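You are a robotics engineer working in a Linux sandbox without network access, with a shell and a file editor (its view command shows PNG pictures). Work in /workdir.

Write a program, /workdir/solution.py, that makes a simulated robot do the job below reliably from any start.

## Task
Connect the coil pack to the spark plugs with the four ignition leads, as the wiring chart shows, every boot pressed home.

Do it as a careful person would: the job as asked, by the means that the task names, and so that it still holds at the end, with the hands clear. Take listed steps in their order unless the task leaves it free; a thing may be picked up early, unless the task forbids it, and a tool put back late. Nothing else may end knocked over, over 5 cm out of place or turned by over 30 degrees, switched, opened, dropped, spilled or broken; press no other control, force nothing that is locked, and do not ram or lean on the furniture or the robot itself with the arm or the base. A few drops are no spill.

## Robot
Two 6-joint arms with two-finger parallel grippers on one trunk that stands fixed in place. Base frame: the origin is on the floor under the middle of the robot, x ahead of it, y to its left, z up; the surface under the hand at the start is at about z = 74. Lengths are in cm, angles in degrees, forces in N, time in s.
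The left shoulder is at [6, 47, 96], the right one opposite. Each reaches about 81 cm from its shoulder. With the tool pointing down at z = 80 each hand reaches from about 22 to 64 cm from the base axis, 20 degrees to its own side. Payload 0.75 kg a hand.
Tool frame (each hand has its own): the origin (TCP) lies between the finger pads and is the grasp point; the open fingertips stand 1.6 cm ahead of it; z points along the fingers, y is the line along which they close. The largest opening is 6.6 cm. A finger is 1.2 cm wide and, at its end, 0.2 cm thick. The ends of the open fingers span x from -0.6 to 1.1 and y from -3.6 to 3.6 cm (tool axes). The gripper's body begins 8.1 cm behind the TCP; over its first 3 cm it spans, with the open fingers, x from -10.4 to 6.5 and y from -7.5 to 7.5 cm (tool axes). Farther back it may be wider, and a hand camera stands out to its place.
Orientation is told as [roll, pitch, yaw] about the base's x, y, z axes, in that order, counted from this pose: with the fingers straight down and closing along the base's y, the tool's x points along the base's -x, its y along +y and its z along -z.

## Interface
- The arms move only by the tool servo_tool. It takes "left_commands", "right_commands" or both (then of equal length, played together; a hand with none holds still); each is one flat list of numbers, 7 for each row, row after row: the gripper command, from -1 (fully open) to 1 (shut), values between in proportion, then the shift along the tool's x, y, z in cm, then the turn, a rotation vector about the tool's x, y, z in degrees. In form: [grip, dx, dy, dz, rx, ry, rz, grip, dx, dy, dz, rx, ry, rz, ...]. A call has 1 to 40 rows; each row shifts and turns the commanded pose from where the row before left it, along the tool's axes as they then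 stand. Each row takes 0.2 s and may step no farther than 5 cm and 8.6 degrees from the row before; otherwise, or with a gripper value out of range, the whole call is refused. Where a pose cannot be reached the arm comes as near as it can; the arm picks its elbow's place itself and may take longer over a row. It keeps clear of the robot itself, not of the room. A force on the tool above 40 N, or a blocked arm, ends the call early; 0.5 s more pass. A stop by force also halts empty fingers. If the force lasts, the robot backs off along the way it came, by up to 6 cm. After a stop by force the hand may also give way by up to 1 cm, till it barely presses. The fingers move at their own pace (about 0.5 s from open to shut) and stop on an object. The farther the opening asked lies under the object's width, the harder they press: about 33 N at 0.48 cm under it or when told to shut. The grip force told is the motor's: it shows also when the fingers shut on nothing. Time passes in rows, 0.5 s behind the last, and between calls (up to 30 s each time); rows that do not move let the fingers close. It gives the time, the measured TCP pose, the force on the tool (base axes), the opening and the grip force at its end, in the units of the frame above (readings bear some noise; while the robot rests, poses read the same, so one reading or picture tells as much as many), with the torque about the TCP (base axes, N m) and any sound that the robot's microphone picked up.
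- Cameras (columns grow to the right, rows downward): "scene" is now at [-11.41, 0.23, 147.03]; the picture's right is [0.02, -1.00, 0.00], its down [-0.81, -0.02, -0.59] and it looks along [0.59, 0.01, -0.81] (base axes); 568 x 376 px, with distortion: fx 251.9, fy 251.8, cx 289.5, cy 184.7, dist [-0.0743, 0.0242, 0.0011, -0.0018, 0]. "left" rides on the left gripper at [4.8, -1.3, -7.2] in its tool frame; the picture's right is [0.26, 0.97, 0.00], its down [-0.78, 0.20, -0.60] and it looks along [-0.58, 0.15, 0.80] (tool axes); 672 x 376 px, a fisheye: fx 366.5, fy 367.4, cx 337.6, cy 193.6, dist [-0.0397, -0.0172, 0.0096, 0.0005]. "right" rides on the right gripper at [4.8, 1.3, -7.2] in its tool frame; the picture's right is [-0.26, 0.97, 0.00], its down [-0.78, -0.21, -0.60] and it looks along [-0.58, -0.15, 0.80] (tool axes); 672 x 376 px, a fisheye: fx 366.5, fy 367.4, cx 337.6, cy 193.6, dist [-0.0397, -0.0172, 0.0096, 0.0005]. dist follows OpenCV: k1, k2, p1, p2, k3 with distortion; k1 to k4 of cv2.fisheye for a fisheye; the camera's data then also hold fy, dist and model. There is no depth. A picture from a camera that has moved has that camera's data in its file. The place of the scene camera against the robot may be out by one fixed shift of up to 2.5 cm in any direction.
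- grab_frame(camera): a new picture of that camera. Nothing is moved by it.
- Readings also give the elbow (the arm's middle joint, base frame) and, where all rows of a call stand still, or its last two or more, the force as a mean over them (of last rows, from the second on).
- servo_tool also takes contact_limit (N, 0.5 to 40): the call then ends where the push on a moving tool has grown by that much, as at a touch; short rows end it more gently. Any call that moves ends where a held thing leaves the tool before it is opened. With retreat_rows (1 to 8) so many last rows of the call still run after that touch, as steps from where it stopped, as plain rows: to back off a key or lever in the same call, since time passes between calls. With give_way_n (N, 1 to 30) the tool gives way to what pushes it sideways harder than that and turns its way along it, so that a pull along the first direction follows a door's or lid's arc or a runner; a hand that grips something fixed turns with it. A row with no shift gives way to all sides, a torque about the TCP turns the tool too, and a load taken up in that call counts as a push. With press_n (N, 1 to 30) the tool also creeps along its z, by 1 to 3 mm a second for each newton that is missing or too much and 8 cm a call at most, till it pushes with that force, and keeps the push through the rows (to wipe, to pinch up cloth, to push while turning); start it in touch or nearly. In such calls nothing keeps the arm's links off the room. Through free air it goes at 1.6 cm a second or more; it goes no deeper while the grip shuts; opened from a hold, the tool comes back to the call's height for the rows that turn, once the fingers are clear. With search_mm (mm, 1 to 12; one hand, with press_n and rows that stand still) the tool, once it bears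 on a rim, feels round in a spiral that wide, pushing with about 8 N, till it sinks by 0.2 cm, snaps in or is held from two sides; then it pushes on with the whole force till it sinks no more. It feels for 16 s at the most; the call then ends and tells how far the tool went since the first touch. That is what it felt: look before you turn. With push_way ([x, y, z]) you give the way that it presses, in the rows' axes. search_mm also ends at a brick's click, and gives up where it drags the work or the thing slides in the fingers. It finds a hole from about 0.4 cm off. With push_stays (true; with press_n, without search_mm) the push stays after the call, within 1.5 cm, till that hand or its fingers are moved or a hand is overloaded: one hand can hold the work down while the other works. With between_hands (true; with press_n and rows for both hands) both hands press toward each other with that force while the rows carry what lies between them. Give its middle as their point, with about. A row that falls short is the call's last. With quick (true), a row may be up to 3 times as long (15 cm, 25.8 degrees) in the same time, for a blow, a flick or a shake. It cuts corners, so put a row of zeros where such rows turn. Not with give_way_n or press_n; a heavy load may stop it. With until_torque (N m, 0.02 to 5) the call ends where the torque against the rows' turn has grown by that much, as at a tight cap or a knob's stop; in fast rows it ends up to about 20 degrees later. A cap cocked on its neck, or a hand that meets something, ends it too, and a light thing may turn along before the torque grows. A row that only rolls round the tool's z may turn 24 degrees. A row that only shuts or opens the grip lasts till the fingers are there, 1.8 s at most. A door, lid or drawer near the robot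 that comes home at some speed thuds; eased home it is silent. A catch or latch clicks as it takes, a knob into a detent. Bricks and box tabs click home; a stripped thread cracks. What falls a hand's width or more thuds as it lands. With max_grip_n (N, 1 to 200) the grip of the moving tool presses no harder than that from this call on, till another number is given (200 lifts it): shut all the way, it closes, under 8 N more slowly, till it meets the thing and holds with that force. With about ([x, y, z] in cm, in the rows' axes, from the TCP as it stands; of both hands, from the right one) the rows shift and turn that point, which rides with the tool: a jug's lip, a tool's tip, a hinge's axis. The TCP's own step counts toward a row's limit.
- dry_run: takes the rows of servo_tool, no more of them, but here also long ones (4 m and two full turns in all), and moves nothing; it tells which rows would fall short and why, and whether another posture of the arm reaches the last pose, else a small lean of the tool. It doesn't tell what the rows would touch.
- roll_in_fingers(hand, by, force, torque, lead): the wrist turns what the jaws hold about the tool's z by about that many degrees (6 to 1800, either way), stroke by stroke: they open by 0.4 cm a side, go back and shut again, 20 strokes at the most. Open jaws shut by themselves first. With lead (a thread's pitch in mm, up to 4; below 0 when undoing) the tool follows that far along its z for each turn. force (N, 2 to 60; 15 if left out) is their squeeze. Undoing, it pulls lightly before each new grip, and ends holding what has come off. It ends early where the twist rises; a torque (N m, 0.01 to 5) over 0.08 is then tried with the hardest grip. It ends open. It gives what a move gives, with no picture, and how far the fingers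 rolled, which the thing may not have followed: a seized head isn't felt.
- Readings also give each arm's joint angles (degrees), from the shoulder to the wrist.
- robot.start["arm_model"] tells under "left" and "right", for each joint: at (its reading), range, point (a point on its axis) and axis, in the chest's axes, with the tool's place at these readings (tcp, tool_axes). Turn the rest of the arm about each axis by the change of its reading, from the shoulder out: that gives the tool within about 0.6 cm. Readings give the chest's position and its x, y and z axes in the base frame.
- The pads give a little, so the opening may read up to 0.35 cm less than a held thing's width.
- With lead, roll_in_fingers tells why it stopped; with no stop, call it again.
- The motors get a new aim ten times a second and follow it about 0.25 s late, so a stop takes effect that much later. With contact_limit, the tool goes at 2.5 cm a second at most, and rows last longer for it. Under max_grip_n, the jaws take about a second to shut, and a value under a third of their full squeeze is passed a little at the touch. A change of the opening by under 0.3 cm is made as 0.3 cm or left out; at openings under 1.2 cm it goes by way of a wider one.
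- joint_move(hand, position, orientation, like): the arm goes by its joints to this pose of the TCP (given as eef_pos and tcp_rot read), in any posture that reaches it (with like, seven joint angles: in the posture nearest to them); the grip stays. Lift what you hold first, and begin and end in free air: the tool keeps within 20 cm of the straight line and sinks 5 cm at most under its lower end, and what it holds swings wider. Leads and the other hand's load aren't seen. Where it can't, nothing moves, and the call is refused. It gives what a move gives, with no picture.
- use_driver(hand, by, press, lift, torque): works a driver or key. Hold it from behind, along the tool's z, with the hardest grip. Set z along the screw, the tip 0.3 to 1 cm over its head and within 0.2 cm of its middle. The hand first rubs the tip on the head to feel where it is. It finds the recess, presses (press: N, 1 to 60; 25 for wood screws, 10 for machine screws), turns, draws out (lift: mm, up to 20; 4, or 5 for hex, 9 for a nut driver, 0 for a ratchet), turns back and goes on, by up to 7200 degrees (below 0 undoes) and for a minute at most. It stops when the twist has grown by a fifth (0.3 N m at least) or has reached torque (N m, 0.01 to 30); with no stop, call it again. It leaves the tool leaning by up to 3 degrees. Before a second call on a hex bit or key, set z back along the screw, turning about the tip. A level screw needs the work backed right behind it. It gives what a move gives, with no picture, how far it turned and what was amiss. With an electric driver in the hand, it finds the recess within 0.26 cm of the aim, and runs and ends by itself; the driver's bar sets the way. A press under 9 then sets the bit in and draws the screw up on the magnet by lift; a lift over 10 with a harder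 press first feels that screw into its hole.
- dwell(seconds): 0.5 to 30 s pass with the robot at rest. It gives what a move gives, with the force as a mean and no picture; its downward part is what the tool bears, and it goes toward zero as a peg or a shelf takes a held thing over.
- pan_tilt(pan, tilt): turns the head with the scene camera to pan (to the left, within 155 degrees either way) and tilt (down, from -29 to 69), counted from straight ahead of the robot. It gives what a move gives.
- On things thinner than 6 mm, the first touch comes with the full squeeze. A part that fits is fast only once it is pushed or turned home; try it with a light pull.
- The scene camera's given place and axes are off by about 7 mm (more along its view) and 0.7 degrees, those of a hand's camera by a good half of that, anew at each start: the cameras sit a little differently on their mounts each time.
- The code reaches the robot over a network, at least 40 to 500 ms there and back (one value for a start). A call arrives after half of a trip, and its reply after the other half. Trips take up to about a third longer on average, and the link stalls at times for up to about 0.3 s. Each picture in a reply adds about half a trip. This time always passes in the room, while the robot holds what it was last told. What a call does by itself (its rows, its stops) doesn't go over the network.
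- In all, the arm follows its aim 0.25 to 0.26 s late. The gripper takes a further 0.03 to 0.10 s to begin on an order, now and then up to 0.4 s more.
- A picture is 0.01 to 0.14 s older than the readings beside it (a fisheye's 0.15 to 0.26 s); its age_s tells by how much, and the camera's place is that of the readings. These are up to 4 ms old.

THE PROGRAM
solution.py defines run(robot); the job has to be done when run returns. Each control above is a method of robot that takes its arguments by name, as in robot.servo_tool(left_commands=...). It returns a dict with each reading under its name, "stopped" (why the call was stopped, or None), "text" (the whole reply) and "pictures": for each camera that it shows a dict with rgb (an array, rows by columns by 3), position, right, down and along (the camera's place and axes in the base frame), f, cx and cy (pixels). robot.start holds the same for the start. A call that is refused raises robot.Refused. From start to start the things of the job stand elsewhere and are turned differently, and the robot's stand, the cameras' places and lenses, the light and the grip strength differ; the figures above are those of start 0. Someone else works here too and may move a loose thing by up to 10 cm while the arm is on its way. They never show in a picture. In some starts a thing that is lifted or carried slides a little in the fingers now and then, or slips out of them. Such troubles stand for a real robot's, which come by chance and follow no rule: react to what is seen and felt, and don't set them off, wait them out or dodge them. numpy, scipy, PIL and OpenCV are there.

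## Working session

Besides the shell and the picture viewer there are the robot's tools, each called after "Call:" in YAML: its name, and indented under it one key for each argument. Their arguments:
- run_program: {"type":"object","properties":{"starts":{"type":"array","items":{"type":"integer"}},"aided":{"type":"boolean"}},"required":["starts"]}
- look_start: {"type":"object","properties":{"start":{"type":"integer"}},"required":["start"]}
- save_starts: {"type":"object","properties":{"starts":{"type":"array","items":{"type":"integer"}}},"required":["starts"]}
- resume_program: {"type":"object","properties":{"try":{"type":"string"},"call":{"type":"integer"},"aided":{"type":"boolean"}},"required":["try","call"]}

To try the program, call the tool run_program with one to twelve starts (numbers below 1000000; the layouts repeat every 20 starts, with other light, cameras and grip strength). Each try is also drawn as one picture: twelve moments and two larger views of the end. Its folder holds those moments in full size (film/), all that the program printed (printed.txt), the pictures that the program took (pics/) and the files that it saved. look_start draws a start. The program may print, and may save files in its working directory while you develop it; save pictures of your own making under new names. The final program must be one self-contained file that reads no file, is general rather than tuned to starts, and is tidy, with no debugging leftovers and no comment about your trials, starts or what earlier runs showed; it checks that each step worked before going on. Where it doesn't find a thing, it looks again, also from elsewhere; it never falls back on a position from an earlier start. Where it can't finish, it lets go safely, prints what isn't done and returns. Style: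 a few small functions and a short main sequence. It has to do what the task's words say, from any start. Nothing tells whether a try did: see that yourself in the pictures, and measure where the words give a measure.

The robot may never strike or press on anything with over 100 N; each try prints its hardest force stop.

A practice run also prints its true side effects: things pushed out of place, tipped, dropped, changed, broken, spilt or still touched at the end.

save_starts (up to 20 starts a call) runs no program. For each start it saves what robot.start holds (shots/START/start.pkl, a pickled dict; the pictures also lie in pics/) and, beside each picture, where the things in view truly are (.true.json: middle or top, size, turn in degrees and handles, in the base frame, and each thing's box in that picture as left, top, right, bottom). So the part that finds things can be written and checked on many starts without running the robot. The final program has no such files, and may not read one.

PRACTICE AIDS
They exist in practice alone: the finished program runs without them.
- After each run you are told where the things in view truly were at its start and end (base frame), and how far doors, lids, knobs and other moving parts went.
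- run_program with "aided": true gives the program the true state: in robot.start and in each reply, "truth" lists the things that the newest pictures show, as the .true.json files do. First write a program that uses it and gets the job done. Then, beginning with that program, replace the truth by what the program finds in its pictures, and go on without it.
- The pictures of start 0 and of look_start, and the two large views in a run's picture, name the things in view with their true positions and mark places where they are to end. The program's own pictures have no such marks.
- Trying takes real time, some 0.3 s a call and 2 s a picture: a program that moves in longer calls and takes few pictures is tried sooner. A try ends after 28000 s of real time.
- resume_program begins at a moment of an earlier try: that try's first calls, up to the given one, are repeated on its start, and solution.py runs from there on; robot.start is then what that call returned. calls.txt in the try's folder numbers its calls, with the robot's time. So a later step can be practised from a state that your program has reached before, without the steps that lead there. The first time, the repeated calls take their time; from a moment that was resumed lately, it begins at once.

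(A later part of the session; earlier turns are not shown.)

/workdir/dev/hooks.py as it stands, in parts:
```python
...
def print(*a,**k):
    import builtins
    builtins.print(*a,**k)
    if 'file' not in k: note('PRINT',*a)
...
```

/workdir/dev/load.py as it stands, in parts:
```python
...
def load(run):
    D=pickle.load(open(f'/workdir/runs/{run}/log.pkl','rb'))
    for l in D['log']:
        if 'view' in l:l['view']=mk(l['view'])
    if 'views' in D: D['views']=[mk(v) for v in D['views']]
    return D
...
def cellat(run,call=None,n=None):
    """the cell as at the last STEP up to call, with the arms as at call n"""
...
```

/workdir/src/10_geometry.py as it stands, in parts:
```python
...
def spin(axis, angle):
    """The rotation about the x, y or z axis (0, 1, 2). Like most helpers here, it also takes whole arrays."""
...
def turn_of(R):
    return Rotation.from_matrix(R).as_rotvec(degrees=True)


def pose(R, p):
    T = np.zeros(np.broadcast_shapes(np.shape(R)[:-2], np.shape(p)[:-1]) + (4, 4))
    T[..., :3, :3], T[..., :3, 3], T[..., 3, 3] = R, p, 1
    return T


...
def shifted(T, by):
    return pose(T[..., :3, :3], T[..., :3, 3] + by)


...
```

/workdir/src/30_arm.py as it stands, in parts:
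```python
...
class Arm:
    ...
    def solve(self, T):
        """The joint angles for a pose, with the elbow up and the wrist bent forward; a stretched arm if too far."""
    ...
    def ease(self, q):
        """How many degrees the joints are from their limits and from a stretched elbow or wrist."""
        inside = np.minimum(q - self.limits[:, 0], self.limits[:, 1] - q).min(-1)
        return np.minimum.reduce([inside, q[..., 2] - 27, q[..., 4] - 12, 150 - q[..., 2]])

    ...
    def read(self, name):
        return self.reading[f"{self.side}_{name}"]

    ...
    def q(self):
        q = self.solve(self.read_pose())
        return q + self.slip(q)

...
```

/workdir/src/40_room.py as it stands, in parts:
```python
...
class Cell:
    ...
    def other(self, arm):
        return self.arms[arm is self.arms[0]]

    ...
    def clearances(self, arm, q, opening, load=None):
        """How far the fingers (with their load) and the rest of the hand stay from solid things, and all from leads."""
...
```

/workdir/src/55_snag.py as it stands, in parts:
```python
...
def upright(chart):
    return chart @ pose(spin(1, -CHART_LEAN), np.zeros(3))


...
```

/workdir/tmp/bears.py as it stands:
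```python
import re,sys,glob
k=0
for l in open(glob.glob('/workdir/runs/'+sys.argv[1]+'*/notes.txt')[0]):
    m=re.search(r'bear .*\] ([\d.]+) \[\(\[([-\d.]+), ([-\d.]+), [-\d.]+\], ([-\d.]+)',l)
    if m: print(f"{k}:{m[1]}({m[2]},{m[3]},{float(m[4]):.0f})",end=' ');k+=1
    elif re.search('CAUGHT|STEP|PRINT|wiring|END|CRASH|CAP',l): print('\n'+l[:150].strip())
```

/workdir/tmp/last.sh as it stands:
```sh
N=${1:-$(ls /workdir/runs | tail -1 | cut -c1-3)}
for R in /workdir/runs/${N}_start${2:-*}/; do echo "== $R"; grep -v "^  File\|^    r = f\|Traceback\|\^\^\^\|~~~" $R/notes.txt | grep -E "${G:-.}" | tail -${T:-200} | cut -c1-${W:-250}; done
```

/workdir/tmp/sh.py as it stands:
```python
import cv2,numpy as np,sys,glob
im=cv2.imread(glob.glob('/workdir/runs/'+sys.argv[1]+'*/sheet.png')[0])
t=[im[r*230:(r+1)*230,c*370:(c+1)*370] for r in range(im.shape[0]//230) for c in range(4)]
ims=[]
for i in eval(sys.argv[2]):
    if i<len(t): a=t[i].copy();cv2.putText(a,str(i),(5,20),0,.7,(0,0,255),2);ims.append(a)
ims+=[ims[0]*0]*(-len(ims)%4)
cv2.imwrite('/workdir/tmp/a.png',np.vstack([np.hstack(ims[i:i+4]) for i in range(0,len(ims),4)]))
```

```bash
cd /workdir; W=200 sh tmp/last.sh | grep -v in_hole
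```

```text
== /workdir/runs/061_start38/
#579 t0 c1 STEP 4 False ['1', '2', '3', '4', 'B', 'C', 'D']
#579 t0 c1  plan left grey inf 
#579 t0 c1  plan right grey 39.3 head 109 pitch 48 q[  23.   44.   73.   46.   68. -153.] [0.87 0.   0.5 ] 1.2
#579 t0 c1  MOVE_END
#579 t0 c1  plan left grey inf 
#579 t0 c1  plan left of inf 
#579 t0 c1  plan left of inf 
#579 t0 c1  plan left of inf 
#579 t0 c1  plan right grey 36.8 head 127 pitch 40 q[  22.   57.   51.   47.   90. -150.] [0.97 0.   0.26] 0.7
#579 t0 c2  plan right of 16.3 head 126 pitch 12 q[  17.   60.   59.   70.  100. -162.] [ 1.    0.   -0.09] 1.2
#579 t0 c2  plan right of 54.1 head 131 pitch 12 q[  18.   56.   60.   68.  104. -157.] [ 1.    0.   -0.09] 0.7
#579 t0 c2  plan right of 15.2 head 99 pitch 13 q[  17.   32.  103.   86.   76. -167.] [0.97 0.   0.26] 0.7
#582 t1313 c2  again 1 [-0.09  0.1  -0.04]
#592 t1324 c2  took [-0.09  0.14 -0.07] w 0.53 27.9
#593 t1325 c3   route right 34 clear [2.27 6.89 2.26] ease 4 strain 19.4 top 94 roll -0.5 0.3
#594 t1334 c3    call servo_tool {} {'heard': 'thud'} 
#621 t1399 c22  inspected 4 8 [black [ 48.3 -15.2  76.8] [ 0.01 -0.01 -1.  ] s0.52 -> None n37 top90]
#621 t1399 c22 STEP 4 False ['1', '2', '3', '4', 'B', 'C', 'D']
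#621 t1399 c22 PRINT Setback: the short grey boot is not in sight
#649 t1476 c42  inspected 4 15 [black [ 48.3 -15.1  76.8] [ 0.01 -0.   -1.  ] s0.57 -> grey [ 50.3 -20.1  74.8] [ 0.87  0.25 -0.43] s0.51 n37 top90]
#649 t1476 c42 STEP 4 False ['1', '2', '3', '4', 'B', 'C', 'D']
#649 t1476 c42  plan left grey inf 
#649 t1476 c42  plan right grey inf 
#649 t1476 c42  MOVE_END
#649 t1476 c42  plan left grey inf 
#649 t1476 c42  plan left of inf 
#649 t1476 c42  plan left of inf 
#649 t1476 c42  plan left of inf 
#649 t1476 c42  plan right grey inf 
#649 t1476 c42  plan right of 41.2 head 111 pitch 38 q[ 12.  44.  95.  58.  67. 154.] [0.97 0.   0.26] 0.7
#649 t1476 c43  plan right of 47.7 head 103 pitch 25 q[  8.  43. 107.  72.  71. 152.] [0.97 0.   0.26] 0.7
#649 t1476 c43  plan right of 8.0 head 136 pitch 51 q[  19.   36.   94.   36.   73. -145.] [0.97 0.   0.26] 0.7
#652 t1484 c43  again 16 [-0.    0.11 -0.03]
#664 t1497 c43  took [-0.03  0.1  -0.09] w 0.49 28.1
#665 t1499 c44   route right 26 clear [4.98 6.89 3.12] ease 28 strain 0.0 top 86 roll -0.1 0.3
#673 t1521 c46   route right 21 clear [7.12 8.15 0.14] ease 24 strain 0.0 top 103 roll -0.5 0.0
#694 t1590 c64  inspected 4 23 [black [ 48.2 -15.1  76.8] [ 0. -0. -1.] s0.52 -> grey [ 37.4 -12.9  73.4] [-0.22  0.77 -0.6 ] s0.44 n37 top89]
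#694 t1590 c64 STEP 4 False ['1', '2', '3', '4', 'B', 'C', 'D']
#694 t1590 c64  plan left grey inf 
#694 t1590 c65  plan right grey 24.3 head 23 pitch 76 q[ 47.  31. 108. -12.  28. 121.] [0.8 0.  0.6] 1.2
#694 t1590 c65   route right 24 clear [ 1.45  8.85 -0.02] ease 25 strain 0.0 top 104 roll -0.0 0.2
#697 t1597 c65  again 24 [ 0.   -0.2   0.28]
#702 t1603 c65  took [ 0.18 -0.22  0.27] w 1.06 28.3
#703 t1604 c66   route right 24 clear [1.53 4.17 0.33] ease 18 strain 0.0 top 88 roll -0.1 0.3
#705 t1613 c66  carried head -11 pitch 37 q[ 76.  46.  72. -57.  71. 110.] [-0.34 -0.23  1.78] w 1.06
#713 t1625 c68  measured 27 [ 0.79  0.11 -1.25] [ 0.14  0.09 -0.27] 0.55 at [-1.75  0.17  1.91] [-0.29  0.13 -0.95] true [-0.09 -3.85 -1.36] [ 0.02  0.01 -1.  ]
#722 t1635 c69  measured 30 [ 0.06 -0.04 -0.14] [ 0.01 -0.07 -0.01] 0.64 at [-0.27 -0.43  0.74] [-0.04 -0.07 -1.  ] true [-0.49 -0.49  0.85] [-0.09 -0.01 -1.  ]
#735 t1653 c69  entered True [ 0.07 -0.02 -0.95] [ 0.02 -0.   -1.  ] [-2.5, 4.8, 9.5] true [-0.15 -0.26 -0.86] [-0.02 -0.   -1.  ]
#737 t1659 c69    call servo_tool {'press_n': 17, 'give_way_n': 1} {'heard': 'snap'} ["right hand out of reach, approached as far as the arm can: row 2 (row 2: the arm would meet the robot's body; sho
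#739 t1663 c69    call servo_tool {'press_n': 13, 'give_way_n': 1} {} ["right hand out of reach, approached as far as the arm can: row 13 (row 13: the arm would meet the robot's body; short by 0.0 cm 
#740 t1664 c69  pressed grey 17 [ 0.1  -0.03 -1.36] [ 0.05  0.01 -1.  ] [0.9, 3.2, 3.9] true [-0.15 -0.26 -1.26] [-0.02 -0.   -1.  ]
#760 t1719 c87 END ['1', '2', '3', '4', 'A', 'B', 'C', 'D']
```

```bash
cd /workdir && python tmp/bears.py 051 | cut -c1-1500; python tmp/bears.py 055 | cut -c1-1500;  python tmp/sh.py 051 "[2,5,6,7,8,9,10,12,14,16,18,20,22,24,26,28]"
```

```text
#205 t0 c1 STEP 3 False ['2', 'D']

#245 t536 c20  CAUGHT
0:6.61(74.8,-15.3,-97) 1:6.61(74.9,-15.0,-97) 2:6.61(74.7,-15.1,-97) 3:6.61(73.7,-16.8,-95) 4:6.61(72.7,-18.9,-94) 5:6.61(72.0,-21.6,-91) 6:5.78(71.6,-21.7,-90) 7:5.55(70.7,-21.4,-89) 8:5.4(70.9,-21.6,-89) 9:5.28(70.9,-21.5,-89) 10:5.17(70.9,-21.5,-89) 11:5.05(70.9,-21.5,-88) 12:4.98(70.9,-21.5,-88) 13:4.9(70.8,-21.5,-88) 14:4.79(70.8,-21.5,-88) 15:4.67(70.8,-21.5,-88) 16:4.64(70.8,-21.5,-88) 17:4.6(70.8,-21.6,-88) 18:4.56(70.8,-21.5,-88) 19:4.48(70.8,-21.5,-88) 20:4.37(70.8,-21.5,-88) 21:4.26(70.8,-21.5,-88) 22:4.18(70.8,-21.5,-88) 23:4.07(70.8,-21.6,-88) 24:3.95(70.8,-21.6,-88) 25:3.76(70.8,-21.6,-88) 26:3.61(70.7,-21.6,-88) 27:3.5(70.6,-21.5,-88) 28:3.38(70.6,-21.5,-88) 29:3.27(70.5,-21.6,-89) 30:3.23(70.5,-21.6,-89) 31:3.23(70.5,-21.6,-89) 32:3.15(70.2,-21.6,-90) 33:2.81(70.6,-20.9,-89) 34:2.85(70.2,-21.1,-90) 35:2.43(70.8,-20.8,-88) 36:2.39(70.2,-21.0,-90) 
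#447 t897 c25 wiring {'1': 'B', '2': 'D', '3': 'C', '4': 'A'} 16 engine [53.04 -4.75] chart [ 60.9  -20.83] 1.0

#447 t897 c25 STEP 3 False ['2', 'D']

#487 t990 c42  CAUGHT
37:6.57(70.7,-21.1,-89) 38:6.57(70.7,-20.4,-89) 39:6.57(70.9,-19.5,-90) 40:6.57(70.9,-19.5,-90) 41:6.57(71.0,-19.5,-90) 42:6.57(71.0,-19.5,-90) 43:5.36(71.0,-19.5,-90) 44:4.18(71.0,-19.9,-89) 45:3.0(71.0,-21.0,-88) 46:2.05(70.8,-21.0,-88) 47:0.95(70.6,-20.7,-89) 48:0.65(70.5,-20.8,-89) 49:0.65(70.6,-20.8,-89) 50:0.61(70.6,-20.8,-89) 51:0.61(70.3,-21.1,-90) 52:0.61(70.8,-20.7,-88) 53:0.61(70.4,-21.5,-89) 54:0.61(70.8,-21.1,-88) 55:0.61(70.4,-21.6,-89) 
#607 t1207 c46 wiring {'1': 'B', '2': 'D', '3': 'C', '4': 'A'} 32 engine [53.04 -4.75] chart [ 60.88 -21.26] 1.0

#607 t1207 c46 END ['2', 'D']

#205 t0 c1 STEP 3 False ['2', 'D']

#245 t548 c24  CAUGHT
0:6.61(74.7,-15.2,-97) 1:6.61(74.9,-15.0,-97) 2:6.61(74.7,-15.1,-97) 3:6.61(71.5,-21.6,-91) 4:6.61(72.3,-21.8,-90) 5:5.78(71.5,-21.6,-89) 6:5.17(71.4,-21.6,-88) 7:4.6(71.3,-21.7,-88) 8:4.1(71.0,-21.5,-87) 9:4.1(71.0,-21.6,-87) 10:3.88(71.1,-21.8,-87) 11:3.5(71.1,-21.8,-87) 12:3.57(70.8,-21.5,-88) 13:3.53(70.9,-21.5,-88) 14:3.57(70.8,-21.5,-88) 15:3.53(70.9,-21.4,-88) 16:3.5(70.8,-21.4,-88) 17:3.5(71.0,-21.5,-88) 18:3.5(71.1,-21.5,-88) 19:3.5(71.0,-21.5,-88) 20:3.57(70.5,-21.7,-89) 21:3.57(71.6,-21.6,-90) 22:3.72(71.3,-22.0,-91) 23:3.61(73.1,-22.3,-93) 24:3.69(73.0,-23.0,-95) 25:3.27(73.7,-22.6,-95) 26:3.42(73.4,-22.9,-95) 27:3.12(73.7,-22.4,-95) 28:3.08(74.2,-23.4,-98) 29:2.93(75.0,-24.0,-101) 30:2.89(75.0,-24.1,-102) 31:2.93(75.3,-24.2,-102) 32:2.96(75.4,-24.3,-102) 33:2.85(75.4,-24.2,-102) 34:2.89(75.4,-24.3,-103) 35:2.85(75.4,-24.3,-103) 36:2.85(75.5,-24.4,-103) 37:2.93(75.5,-24.4,-103) 38:2.89(75.5,-24.4,-103) 39:2.89(75.5,-24.4,-103) 40:2.89(75.5,-24.3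,-103) 41:2.89(75.5,-24.3,-103) 42:2.89(75.5,-24.3,-103) 43:2.77(75.2,-24.5,-104) 44:2.62(75.9,-24.6,-104) 45:2.55(75.9,-24.6,-105) 46:2.51(76.0,-24.6,-105) 47:2.47(76.2,-24.8,-106) 48:2.36(76.6,-25.2,-107) 49:2.32(76.6,-25.4,-107) 50:1.98(77.6,-26.0,-110) 51:1.63(77.6,-25.8,-110) 52:1.6(77.6,-25.7,-110) 53:1.6(77.7,-25.7,-110) 54:1.6(77.7,-25.7,-110) 55:1.6(77.7,-25.7,-110) 56:1.6(77.8,-25.8,-110) 57:1.6(77.7,-25.8,-110) 58:1.6(77.8,-25.8,-110) 59:1.6(77.7,-25.8,-110) 60:1.56(77.4,-25.9,-111) 61:1.56(77.6,-25.8,-110) 62:1.
#930 t1677 c51 wiring {'1': 'B', '2': 'D', '3': 'C', '4': 'A'} 15 engine [53.04 -4.75] chart [ 69.03 -22.31] -20.0

#930 t1677 c51 END ['2', 'D']
```

View /workdir/tmp/a.png

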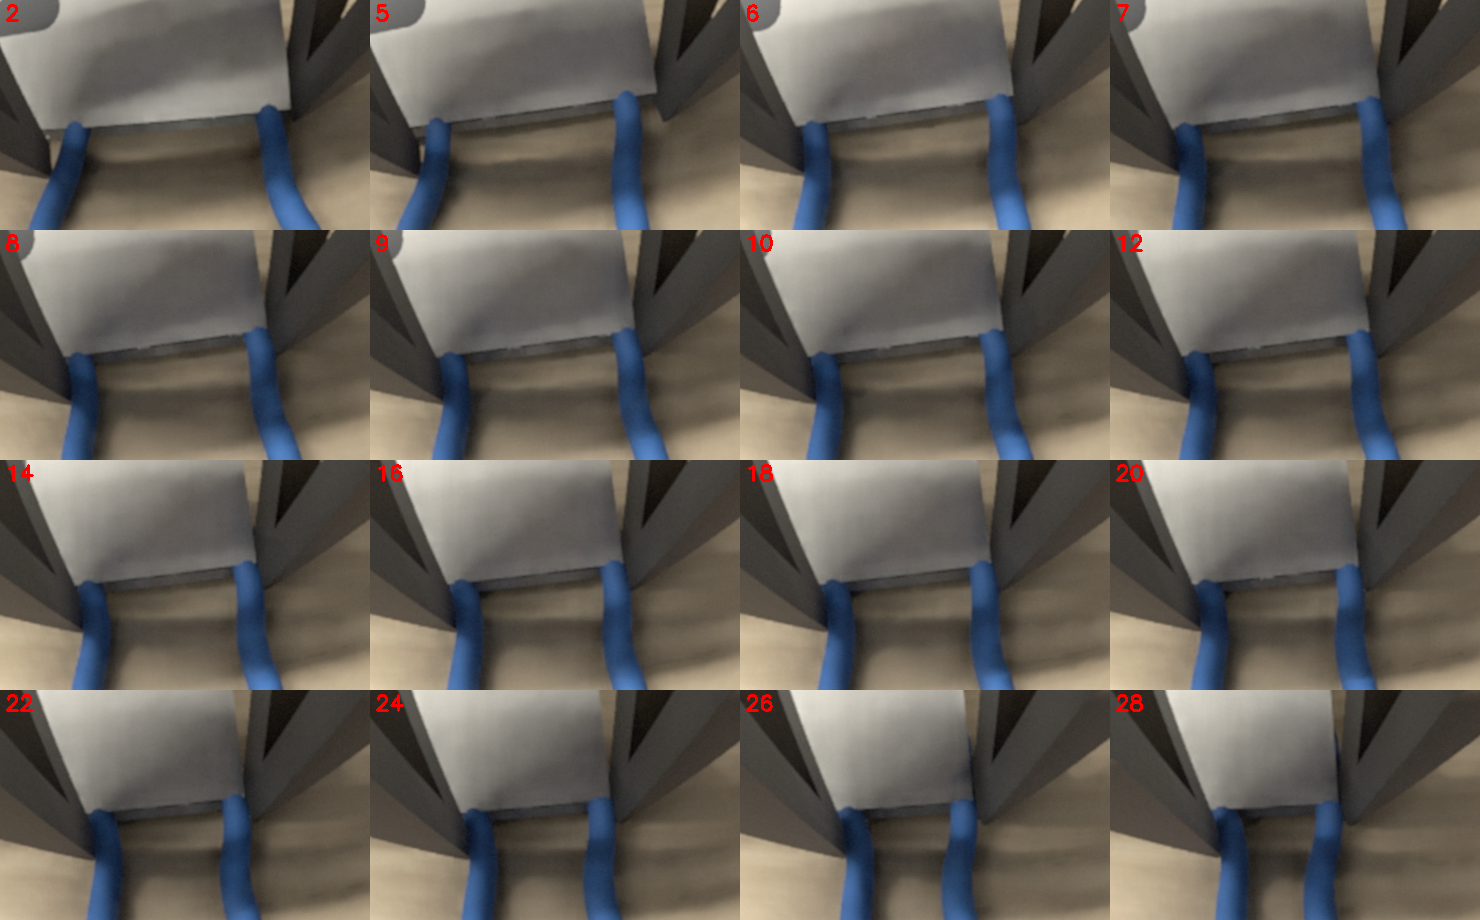

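```bash
cd /workdir && python tmp/sh.py 051 "[30,32,33,34,35,36,37,38,39,42,44,45,46,47,50,55]"; grep " bear" runs/051_start4/notes.txt | sed -n '26,42p' | cut -c1-150
```

```text
#382 t747 c23  bear [0.05 0.06 0.02] [-0.1, 1.9, 1.4] 3.76 [([70.8, -21.6, 87.5], -88.0, 1)]
#386 t754 c23  bear [ 0.02  0.08 -0.01] [-1.5, 1.0, 1.8] 3.61 [([70.7, -21.6, 87.5], -88.0, 1)]
#390 t760 c23  bear [0.01 0.06 0.  ] [-5.4, 0.1, 2.6] 3.5 [([70.6, -21.5, 87.5], -88.0, 1)]
#394 t767 c23  bear [0.01 0.02 0.02] [7.2, 1.0, 0.6] 3.38 [([70.6, -21.5, 87.5], -88.0, 1)]
#401 t777 c23  bear [-0.07  0.05 -0.06] [7.8, 2.7, -0.6] 3.27 [([70.5, -21.6, 87.4], -89.0, 1)]
#405 t784 c23  bear [-0.03  0.09 -0.06] [-0.8, -0.8, 3.9] 3.23 [([70.5, -21.6, 87.4], -89.0, 1)]
#408 t794 c24  bear [-0.01  0.1  -0.05] [-1.9, -0.4, 2.1] 3.23 [([70.5, -21.6, 87.4], -89.0, 1)]
#412 t806 c24  bear [-0.13  0.11 -0.01] [9.1, 0.3, -1.9] 3.15 [([70.2, -21.6, 87.4], -90.0, 0)]
#417 t819 c24  bear [0.07 0.06 0.01] [5.4, 1.6, 1.4] 2.81 [([70.6, -20.9, 87.4], -89.0, 0)]
#421 t831 c24  bear [-0.07  0.14  0.14] [2.6, 0.6, -1.6] 2.85 [([70.2, -21.1, 87.5], -90.0, 1)]
#425 t843 c24  bear [ 0.25 -0.03  0.06] [-2.1, 1.0, 7.3] 2.43 [([70.8, -20.8, 87.4], -88.0, 0)]
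#431 t858 c24  bear [-0.01  0.11  0.12] [4.3, 3.0, 4.7] 2.39 [([70.2, -21.0, 87.4], -90.0, 0)]
#493 t999 c42  bear [-0.07 -0.04 -0.25] [9.7, 0.2, -5.1] 6.57 [([70.7, -21.1, 87.3], -89.0, 0)]
#497 t1003 c42  bear [-0.04 -0.09 -0.11] [-5.6, -2.8, 3.1] 6.57 [([70.7, -20.4, 87.3], -89.0, 0)]
#502 t1008 c42  bear [ 0.03  0.02 -0.13] [1.9, -2.4, -1.0] 6.57 [([70.9, -19.5, 87.4], -90.0, 1)]
#507 t1013 c43  bear [-0.17 -0.09 -0.19] [-1.7, -0.8, -4.1] 6.57 [([70.9, -19.5, 87.4], -90.0, 1)]
#509 t1015 c43  bear [-0.02 -0.01 -0.1 ] [0.7, -0.4, -0.4] 6.57 [([71.0, -19.5, 87.4], -90.0, 1)]
```

View /workdir/tmp/a.png

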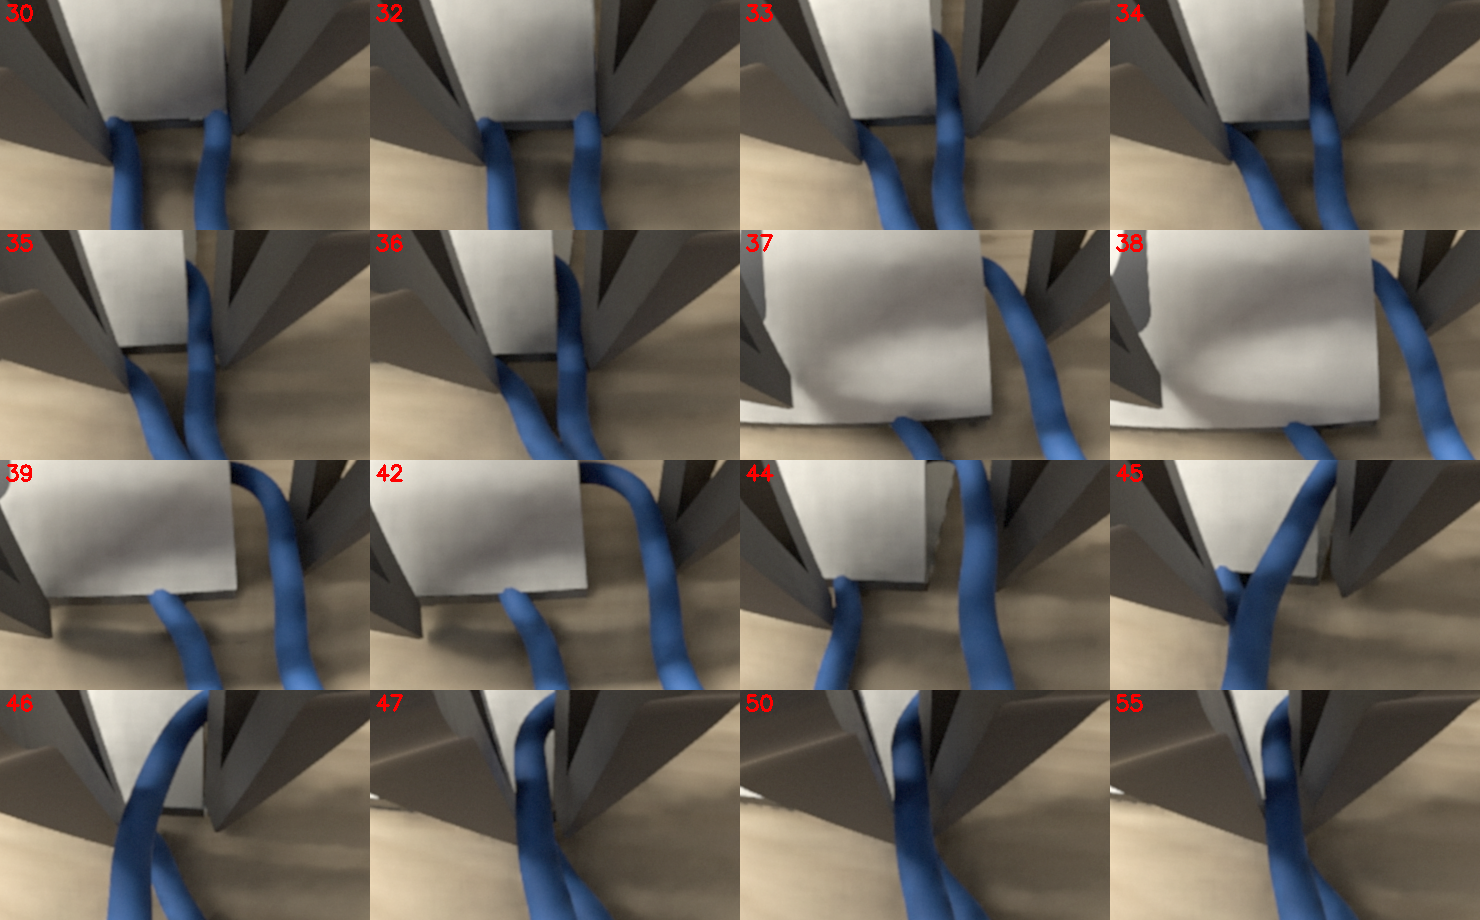

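```bash
cd /workdir && cat > tmp/q.py <<'E'
exec(open('/workdir/dev/load.py').read())
for run,call,side in (('035_start4',205,1),('035_start13',58,0)):
    cell,D=cellat(run,call);puller=cell.arms[side];arm=cell.other(puller);C=cell.chart
    print(run,arm.lengths,arm.shoulder,'chart',C[:3,3],turn_of(upright(C)[:3,:3])[2],'engine',cell.engine[:3,3])
    for h in (3,6,9,12,16):
      for yaw in (0,15,30):
        out=[]
        for dip in (-20,-10,0,10,20,30,45):
            best=None
            for flip in (0,180):
                # tool z along the board toward its middle, tool y along the board's normal
                z=np.array([0,-arm.sign,0.]);y=np.array([1.,0,0]);R=np.column_stack([np.cross(y,z),y,z])
                R=spin(2,yaw*arm.sign)@spin(0,dip*arm.sign)@R@spin(2,flip)
                T=C@pose(R,[0.2,arm.sign*(21-0.5),h]);q=arm.solve(T)
                ch=cell.chart;cell.chart=shifted(C,[50,0,0]);cl=cell.clearances(arm,q[None],3)[0];cell.chart=ch
                e=min(arm.ease(q),99)
                if best is None or (min(e,5)+min(cl[1],1))>best[0]:best=(min(e,5)+min(cl[1],1),e,cl[1],q[2])
            out.append('%4.0f/%4.1f/%3.0f'%best[1:])
        print(h,yaw,' '.join(out))
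E
python tmp/q.py
```

```text
035_start4 (np.float64(30.587319267958087), np.float64(29.995361308042288), np.float64(19.975497490675924)) [ 5.99 47.   95.98] chart [ 64.8  -13.53  74.  ] -8.422874904160802 engine [53.04 -4.75 74.  ]
3 0  -37/-4.8/ 11  -34/-2.3/ 11  -31/-1.2/ 11  -29/-0.4/ 11  -26/ 0.6/ 11  -24/ 1.7/ 11  -21/ 3.3/ 11
3 15  -36/-4.1/ 11  -33/-2.8/ 11  -30/-1.8/ 11  -28/-0.6/ 11  -25/ 0.7/ 11  -23/ 2.1/ 11  -20/ 4.0/ 11
3 30  -35/-4.5/ 11  -32/-3.3/ 11  -29/-1.9/ 11  -26/-0.4/ 11  -24/ 1.1/ 11  -21/ 2.7/ 11  -19/ 4.5/ 11
6 0  -34/-2.5/ 11  -32/ 0.1/ 11  -29/ 1.1/ 11  -26/ 1.9/ 11  -24/ 2.9/ 11  -22/ 3.9/ 11  -19/ 5.5/ 11
6 15  -34/-1.6/ 11  -31/-0.3/ 11  -28/ 0.8/ 11  -25/ 1.9/ 11  -23/ 3.1/ 11  -20/ 4.4/ 11  -18/ 6.2/ 11
6 30  -33/-1.8/ 11  -30/-0.6/ 11  -27/ 0.8/ 11  -24/ 2.2/ 11  -21/ 3.7/ 11  -19/ 5.1/ 11  -17/ 6.4/ 11
9 0  -32/-0.1/ 11  -29/ 2.4/ 11  -27/ 3.4/ 11  -24/ 4.2/ 11  -22/ 5.1/ 11  -20/ 6.0/ 11  -17/ 7.5/ 11
9 15  -31/ 0.9/ 11  -28/ 2.2/ 11  -26/ 3.3/ 11  -23/ 4.3/ 11  -20/ 5.5/ 11  -18/ 6.6/ 11  -16/ 8.3/ 11
9 30  -30/ 0.9/ 11  -27/ 2.1/ 11  -24/ 3.4/ 11  -21/ 4.8/ 11  -19/ 5.7/ 11  -17/ 6.9/ 11  -16/ 8.3/ 11
12 0  -30/ 2.2/ 11  -27/ 4.8/ 11  -25/ 5.7/ 11  -22/ 6.5/ 11  -20/ 7.3/ 11  -18/ 8.1/ 11  -16/ 9.0/ 11
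12 15  -29/ 3.0/ 11  -26/ 4.3/ 11  -23/ 5.7/ 11  -21/ 6.7/ 11  -18/ 7.8/ 11  -16/ 8.8/ 11  -16/10.0/ 11
12 30  -28/ 3.6/ 11  -25/ 3.7/ 11  -22/ 4.2/ 11  -19/ 5.3/ 11  -17/ 7.0/ 11  -16/ 8.5/ 11  -16/10.0/ 11
16 0  -27/ 4.7/ 11  -24/ 6.1/ 11  -22/ 7.3/ 11  -19/ 8.6/ 11  -17/ 9.8/ 11  -16/10.6/ 11  -16/10.7/ 11
16 15  -25/ 3.9/ 11  -23/ 5.3/ 11  -20/ 6.9/ 11  -18/ 8.4/ 11  -16/ 9.9/ 11  -16/11.1/ 11  -16/12.0/ 11
16 30  -24/ 4.6/ 11  -21/ 5.1/ 11  -19/ 6.0/ 11  -16/ 7.3/ 11  -16/ 9.0/ 11  -16/10.6/ 11  -16/12.2/ 11
035_start13 (np.float64(30.586529714892468), np.float64(29.99566135293569), np.float64(19.97502941174305)) [  5.99 -47.01  96.01] chart [60.68  8.77 74.  ] -1.1639733893875466 engine [48.17  4.97 74.  ]
3 0  -37/-8.6/ 18  -33/-5.7/ 20  -34/-4.3/ 11  -31/-2.9/ 11  -28/-1.4/ 11  -25/ 0.1/ 11  -22/ 1.5/ 11
3 15  -18/-6.2/ 56  -14/-4.7/ 57  -11/-3.4/ 56  -10/-2.1/ 52  -11/-0.7/ 44  -15/ 0.8/ 29  -21/ 2.9/ 11
3 30  -10/-5.1/ 71   -5/-3.8/ 73   -2/-2.5/ 72   -0/-1.1/ 69   -0/ 0.4/ 62   -2/ 1.1/ 52  -19/ 4.3/ 11
6 0  -38/-6.0/ 11  -35/-3.0/ 11  -32/-1.5/ 11  -29/-0.2/ 11  -26/ 1.3/ 11  -23/ 2.7/ 11  -19/ 4.0/ 11
6 15  -16/-3.6/ 55  -12/-2.0/ 55  -10/-0.8/ 53   -9/ 0.5/ 48  -11/ 1.9/ 37  -21/ 2.0/ 11  -18/ 5.5/ 11
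6 30   -7/-2.5/ 70   -3/-1.2/ 72   -0/ 0.1/ 70    1/ 1.6/ 66    1/ 1.4/ 58   -3/ 3.7/ 46  -17/ 7.0/ 11
9 0  -35/-3.2/ 11  -32/-0.3/ 11  -29/ 1.2/ 11  -26/ 2.5/ 11  -23/ 1.3/ 11  -20/ 3.3/ 11  -17/ 6.4/ 11
9 15  -13/-0.9/ 53  -10/ 0.6/ 53   -9/ 1.9/ 49   -9/ 3.2/ 42  -14/ 2.5/ 27  -19/ 4.7/ 11  -16/ 8.0/ 11
9 30   -4/ 0.1/ 69   -1/ 1.5/ 69    2/ 2.8/ 67    2/ 1.9/ 62    1/ 4.1/ 53   -4/ 6.3/ 37  -16/ 9.5/ 11
12 0  -32/-0.5/ 11  -29/ 2.5/ 11  -26/ 4.0/ 11  -23/ 2.0/ 11  -21/ 3.9/ 11  -18/ 5.8/ 11  -16/ 8.7/ 11
12 15  -12/ 1.7/ 51   -9/ 3.3/ 49   -9/ 1.2/ 44  -10/ 3.0/ 34  -19/ 5.1/ 11  -16/ 7.3/ 11  -16/10.4/ 11
12 30   -2/ 2.8/ 67    1/ 4.1/ 67    3/ 2.4/ 63    3/ 4.5/ 57    0/ 6.7/ 45   -9/ 9.0/ 21  -16/12.0/ 11
16 0  -29/ 3.2/ 11  -26/ 1.9/ 11  -23/ 3.9/ 11  -20/ 5.5/ 11  -17/ 7.2/ 11  -16/ 9.0/ 11  -16/11.7/ 11
16 15  -11/ 1.1/ 45   -9/ 3.0/ 42  -10/ 4.7/ 33  -18/ 6.6/ 11  -16/ 8.6/ 11  -16/10.6/ 11  -16/13.4/ 11
16 30   -0/ 2.3/ 63    2/ 4.1/ 61    3/ 6.0/ 57    2/ 8.0/ 48   -4/10.2/ 31  -16/12.4/ 11  -16/15.0/ 11
```

```bash
cd /workdir && python tmp/bears.py 048 | cut -c1-1200; awk '/^def astride/,/^def follow_cable/' runs/051_start4/solution.py | grep -v '^$'; python tmp/sh.py 048 "[0,1,2,5,6,7,8,9,10,11,12,13,14,15,16,17]"
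```

```text
#58 t0 c1 STEP 2 False []

#98 t189 c18  CAUGHT
0:6.6(70.7,8.4,-91) 1:6.6(70.9,8.2,-90) 2:6.6(70.9,8.2,-90) 3:6.56(70.5,9.5,-91) 4:6.58(70.1,12.6,-92) 5:6.56(69.7,15.7,-94) 6:5.25(69.4,16.3,-95) 7:4.37(69.4,16.0,-95) 8:3.5(69.4,16.0,-95) 9:2.96(68.6,15.8,-97) 10:2.57(68.8,16.0,-96) 11:1.97(69.0,16.1,-96) 12:1.14(69.0,15.9,-95) 13:0.61(69.1,16.0,-95) 14:0.59(69.1,16.1,-95) 15:0.59(69.1,16.1,-96) 16:0.61(68.6,16.2,-94) 17:0.59(69.1,14.9,-96) 18:0.59(69.1,14.9,-96) 19:0.59(69.1,14.9,-96) 20:0.59(69.1,14.9,-96) 
#226 t398 c21 wiring {'1': 'B', '2': 'D', '3': 'C', '4': 'A'} 15 engine [48.17  4.97] chart [59.75 15.81] -7.0

#226 t398 c21 STEP 2 False []
21:6.6(69.5,14.7,-96) 22:6.6(69.5,14.7,-96) 23:6.6(70.7,8.8,-90) 
#283 t515 c39 wiring {'1': 'B', '2': 'D', '3': 'C', '4': 'A'} 26 engine [48.17  4.97] chart [61.22  8.86] -2.0

#283 t515 c39 STEP 2 False []

#345 t635 c55 END ['2']
def astride(arm, F, opening, back=0.0, out=0.0, up=0.0):
    """The tool pose with one fingertip on the seam and the other against the board's side, shifted as told."""
    yaw = np.degrees(np.arcsin(1.7 / max(opening, 3.6)))
    R = spin(2, -arm.sign * yaw) @ spin(1, -21) @ TOOL_DOWN
    inner = np.array([0.5 + back + 0.53 * up, arm.sign * (CHART_HALF + out - opening * R[1, 1]), 0.5 + up])
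    return F @ pose(R, inner + R @ [0.5, arm.sign * opening / 2, -1.6])
def bear(arm, T, seconds=0):
    """Moves to a pose in touch with something that gives, and stays there."""
    with suppress(Trouble):
        arm.line(T, step=0.7)
        arm.settle(np.zeros(3), T[:3, 3], T[:3, :3], 0.15, tries=3)
    if seconds:
        arm.reading = arm.robot.dwell(seconds=seconds)
def straddle(cell, arm):
    """Sets the open fingers across the chart's corner, a little above the seam."""
    F, arm.opening = upright(cell.chart), WIDEST
    cell.travel(arm, arm.solve(astride(arm, F, WIDEST, back=-4, out=1.5, up=4)))
    for out in (1.2, -0.2):
        bear(arm, astride(arm, F, WIDEST, out=out, up=1.5))
def outward(cell, arm):
    """How far the chart stands from its first place, toward this hand's side."""
    return arm.sign * gap(cell.chart_home, cell.chart)[4]
def squeeze_out(cell, arm):
    """Pinches across the chart's corner, which works the cable along the seam and out of it.
    The chart springs inward as the cable comes out, so it is first drawn outward."""
    F, out = upright(cell.chart), max(8 - outward(cell, arm), 0)
    straddle(cell, arm)
    for shift in np.linspace(-0.2, out, 4):
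        bear(arm, astride(arm, F, WIDEST, out=shift))
    for _ in range(25):
        before = arm.read("width")
        with suppress(Trouble):
            arm.fingers(before - 1.2 if before > 2.4 else 0)
        bear(arm, astride(arm, F, arm.read("width"), out=out), 3)
        if arm.read("width") > before - 0.03:
            break
    for back in (0, -0.5) * 3:
        bear(arm, astride(arm, F, arm.read("width"), back, out), 8)
    let_go(cell, arm, arm.read("width") + 1.5)
    cell.rest(arm)
    find_chart(cell)
def put_back(cell, arm):
    """Pushes the chart inward by its corner, to where it stood at first."""
    straddle(cell, arm)
    bear(arm, astride(arm, upright(cell.chart_home), WIDEST, up=1.5))
    arm.line(shifted(arm.T, 1.2 * arm.sign * cell.chart_home[:3, 1]), step=0.7)
    let_go(cell, arm, WIDEST)
    cell.rest(arm)
    find_chart(cell)
# ---------------------------------------------------------------- the job
ORDER = "2314"  # the hands come from the sides, so the inner wells go first
ANY_TILT = (35, 15, -5, -25, 55)
def follow_cable(cell, arms, views, black, greys, others=()):
```

View /workdir/tmp/a.png

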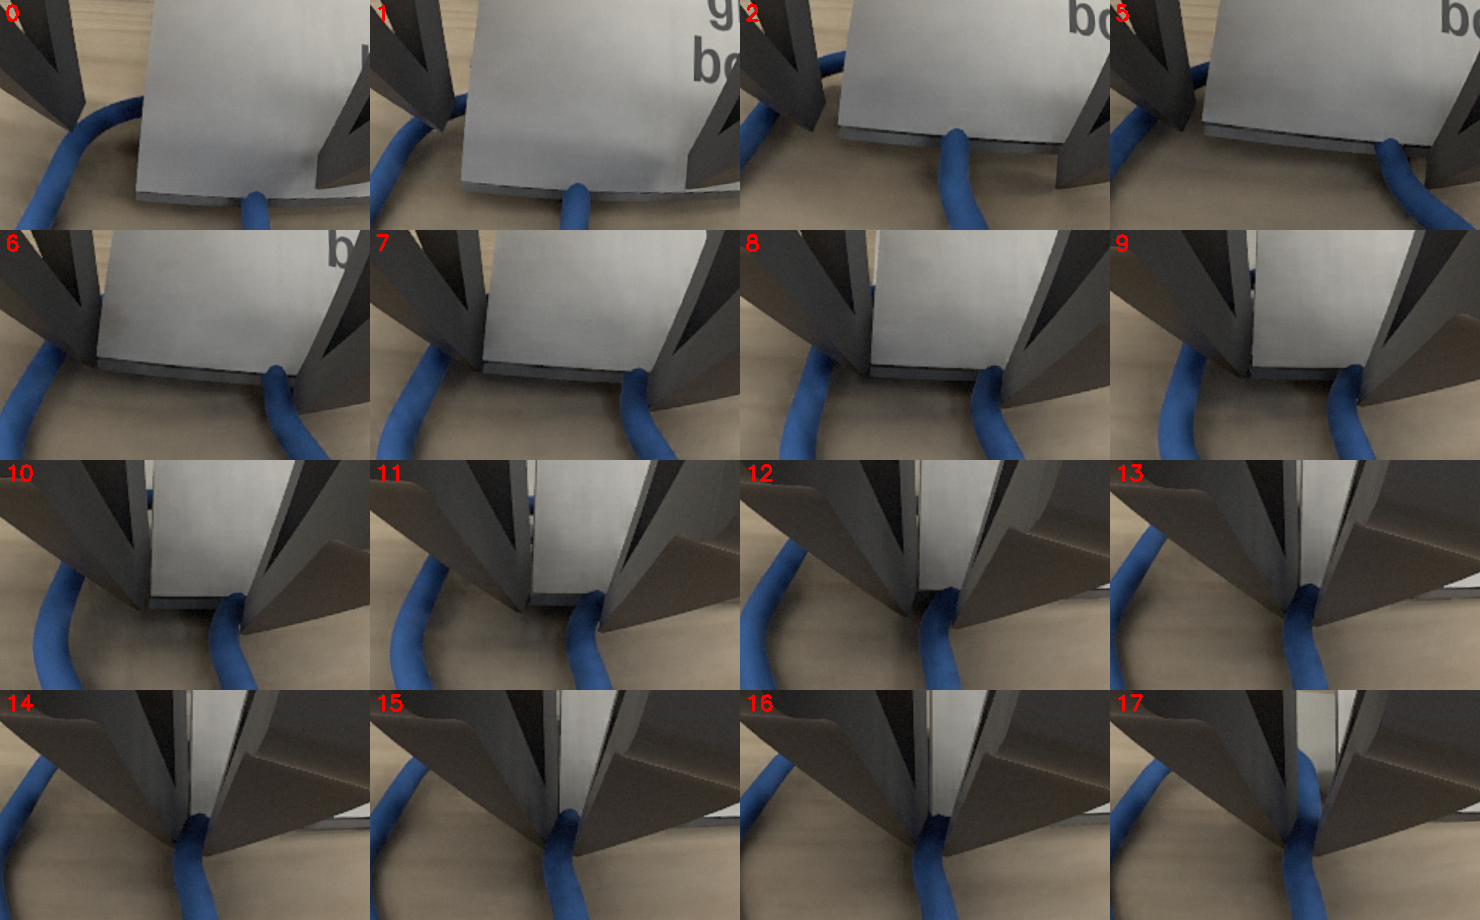

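```bash
cd /workdir && python tmp/bears.py 050_start33 | grep "^[0-9]" | cut -c1-900; for r in 041 046 047; do echo $r; grep -o "wiring.\{0,40\}[-0-9]" runs/${r}_start13/printed.txt | cut -c1-60 | uniq | tr '\n' ' ' | cut -c1-900; python tmp/bears.py $r | grep "^[0-9]" | cut -c1-700; done; cat tmp/bears.py
```

```text
0:6.59(70.8,8.5,-91) 1:6.59(70.8,8.4,-91) 2:6.59(70.8,8.4,-91) 3:6.59(70.6,9.0,-91) 4:6.55(70.0,12.7,-92) 5:6.59(69.7,16.2,-95) 6:5.5(69.5,16.1,-95) 7:4.41(69.3,15.6,-96) 8:3.31(68.9,15.2,-96) 9:2.5(68.2,15.5,-99) 10:1.87(68.5,15.9,-98) 11:1.05(68.5,15.6,-97) 12:0.62(68.6,15.4,-97) 13:0.62(68.6,15.5,-97) 14:0.62(68.6,15.6,-97) 15:0.62(68.2,15.9,-96) 16:0.59(68.1,9.3,-88) 17:0.59(68.1,9.3,-88) 18:0.59(68.1,9.3,-88) 19:0.59(68.1,9.3,-88) 
041
wiring', [70.4, 8.5, 87.3], -90.0, 0 wiring', [71.1, 9.3, 87.3], -88.0, 0 wiring', [71.6, 9.6, 87.3], -88.0, 0 wiring', [71.7, 9.1, 87.3], -88.0, 0 wiring', [71.6, 9.2, 87.3], -88.0, 0 wiring', [71.5, 9.5, 87.3], -88.0, 0 wiring', [71.6, 9.5, 87.3], -88.0, 0 wiring', [73.2, 5.6, 87.3], -86.0, 0 
046
0:6.6(70.7,8.4,-91) 1:6.6(70.9,8.3,-90) 2:6.6(70.9,8.3,-90) 3:1.09(68.3,7.0,-99) 4:0.59(67.9,7.6,-98) 5:0.59(68.0,7.7,-98) 6:0.59(67.4,10.5,-97) 7:0.59(68.8,2.3,-91) 8:0.59(68.8,2.3,-91) 9:0.59(68.8,2.3,-91) 10:0.59(68.8,2.3,-91) 11:0.59(68.8,2.3,-91) 12:0.59(68.8,2.3,-91) 13:0.59(68.8,2.3,-91) 14:0.59(68.8,2.3,-91) 15:0.59(68.8,2.3,-91) 
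047
0:6.6(70.7,8.5,-91) 1:6.6(70.8,8.4,-91) 2:6.6(70.8,8.5,-91) 3:6.56(70.5,10.1,-91) 4:6.56(70.0,13.3,-93) 5:6.58(69.4,15.8,-94) 
import re,sys,glob
k=0
for l in open(glob.glob('/workdir/runs/'+sys.argv[1]+'*/notes.txt')[0]):
    m=re.search(r'bear .*\] ([\d.]+) \[\(\[([-\d.]+), ([-\d.]+), [-\d.]+\], ([-\d.]+)',l)
    if m: print(f"{k}:{m[1]}({m[2]},{m[3]},{float(m[4]):.0f})",end=' ');k+=1
    elif re.search('CAUGHT|STEP|PRINT|wiring|END|CRASH|CAP',l): print('\n'+l[:150].strip())
```

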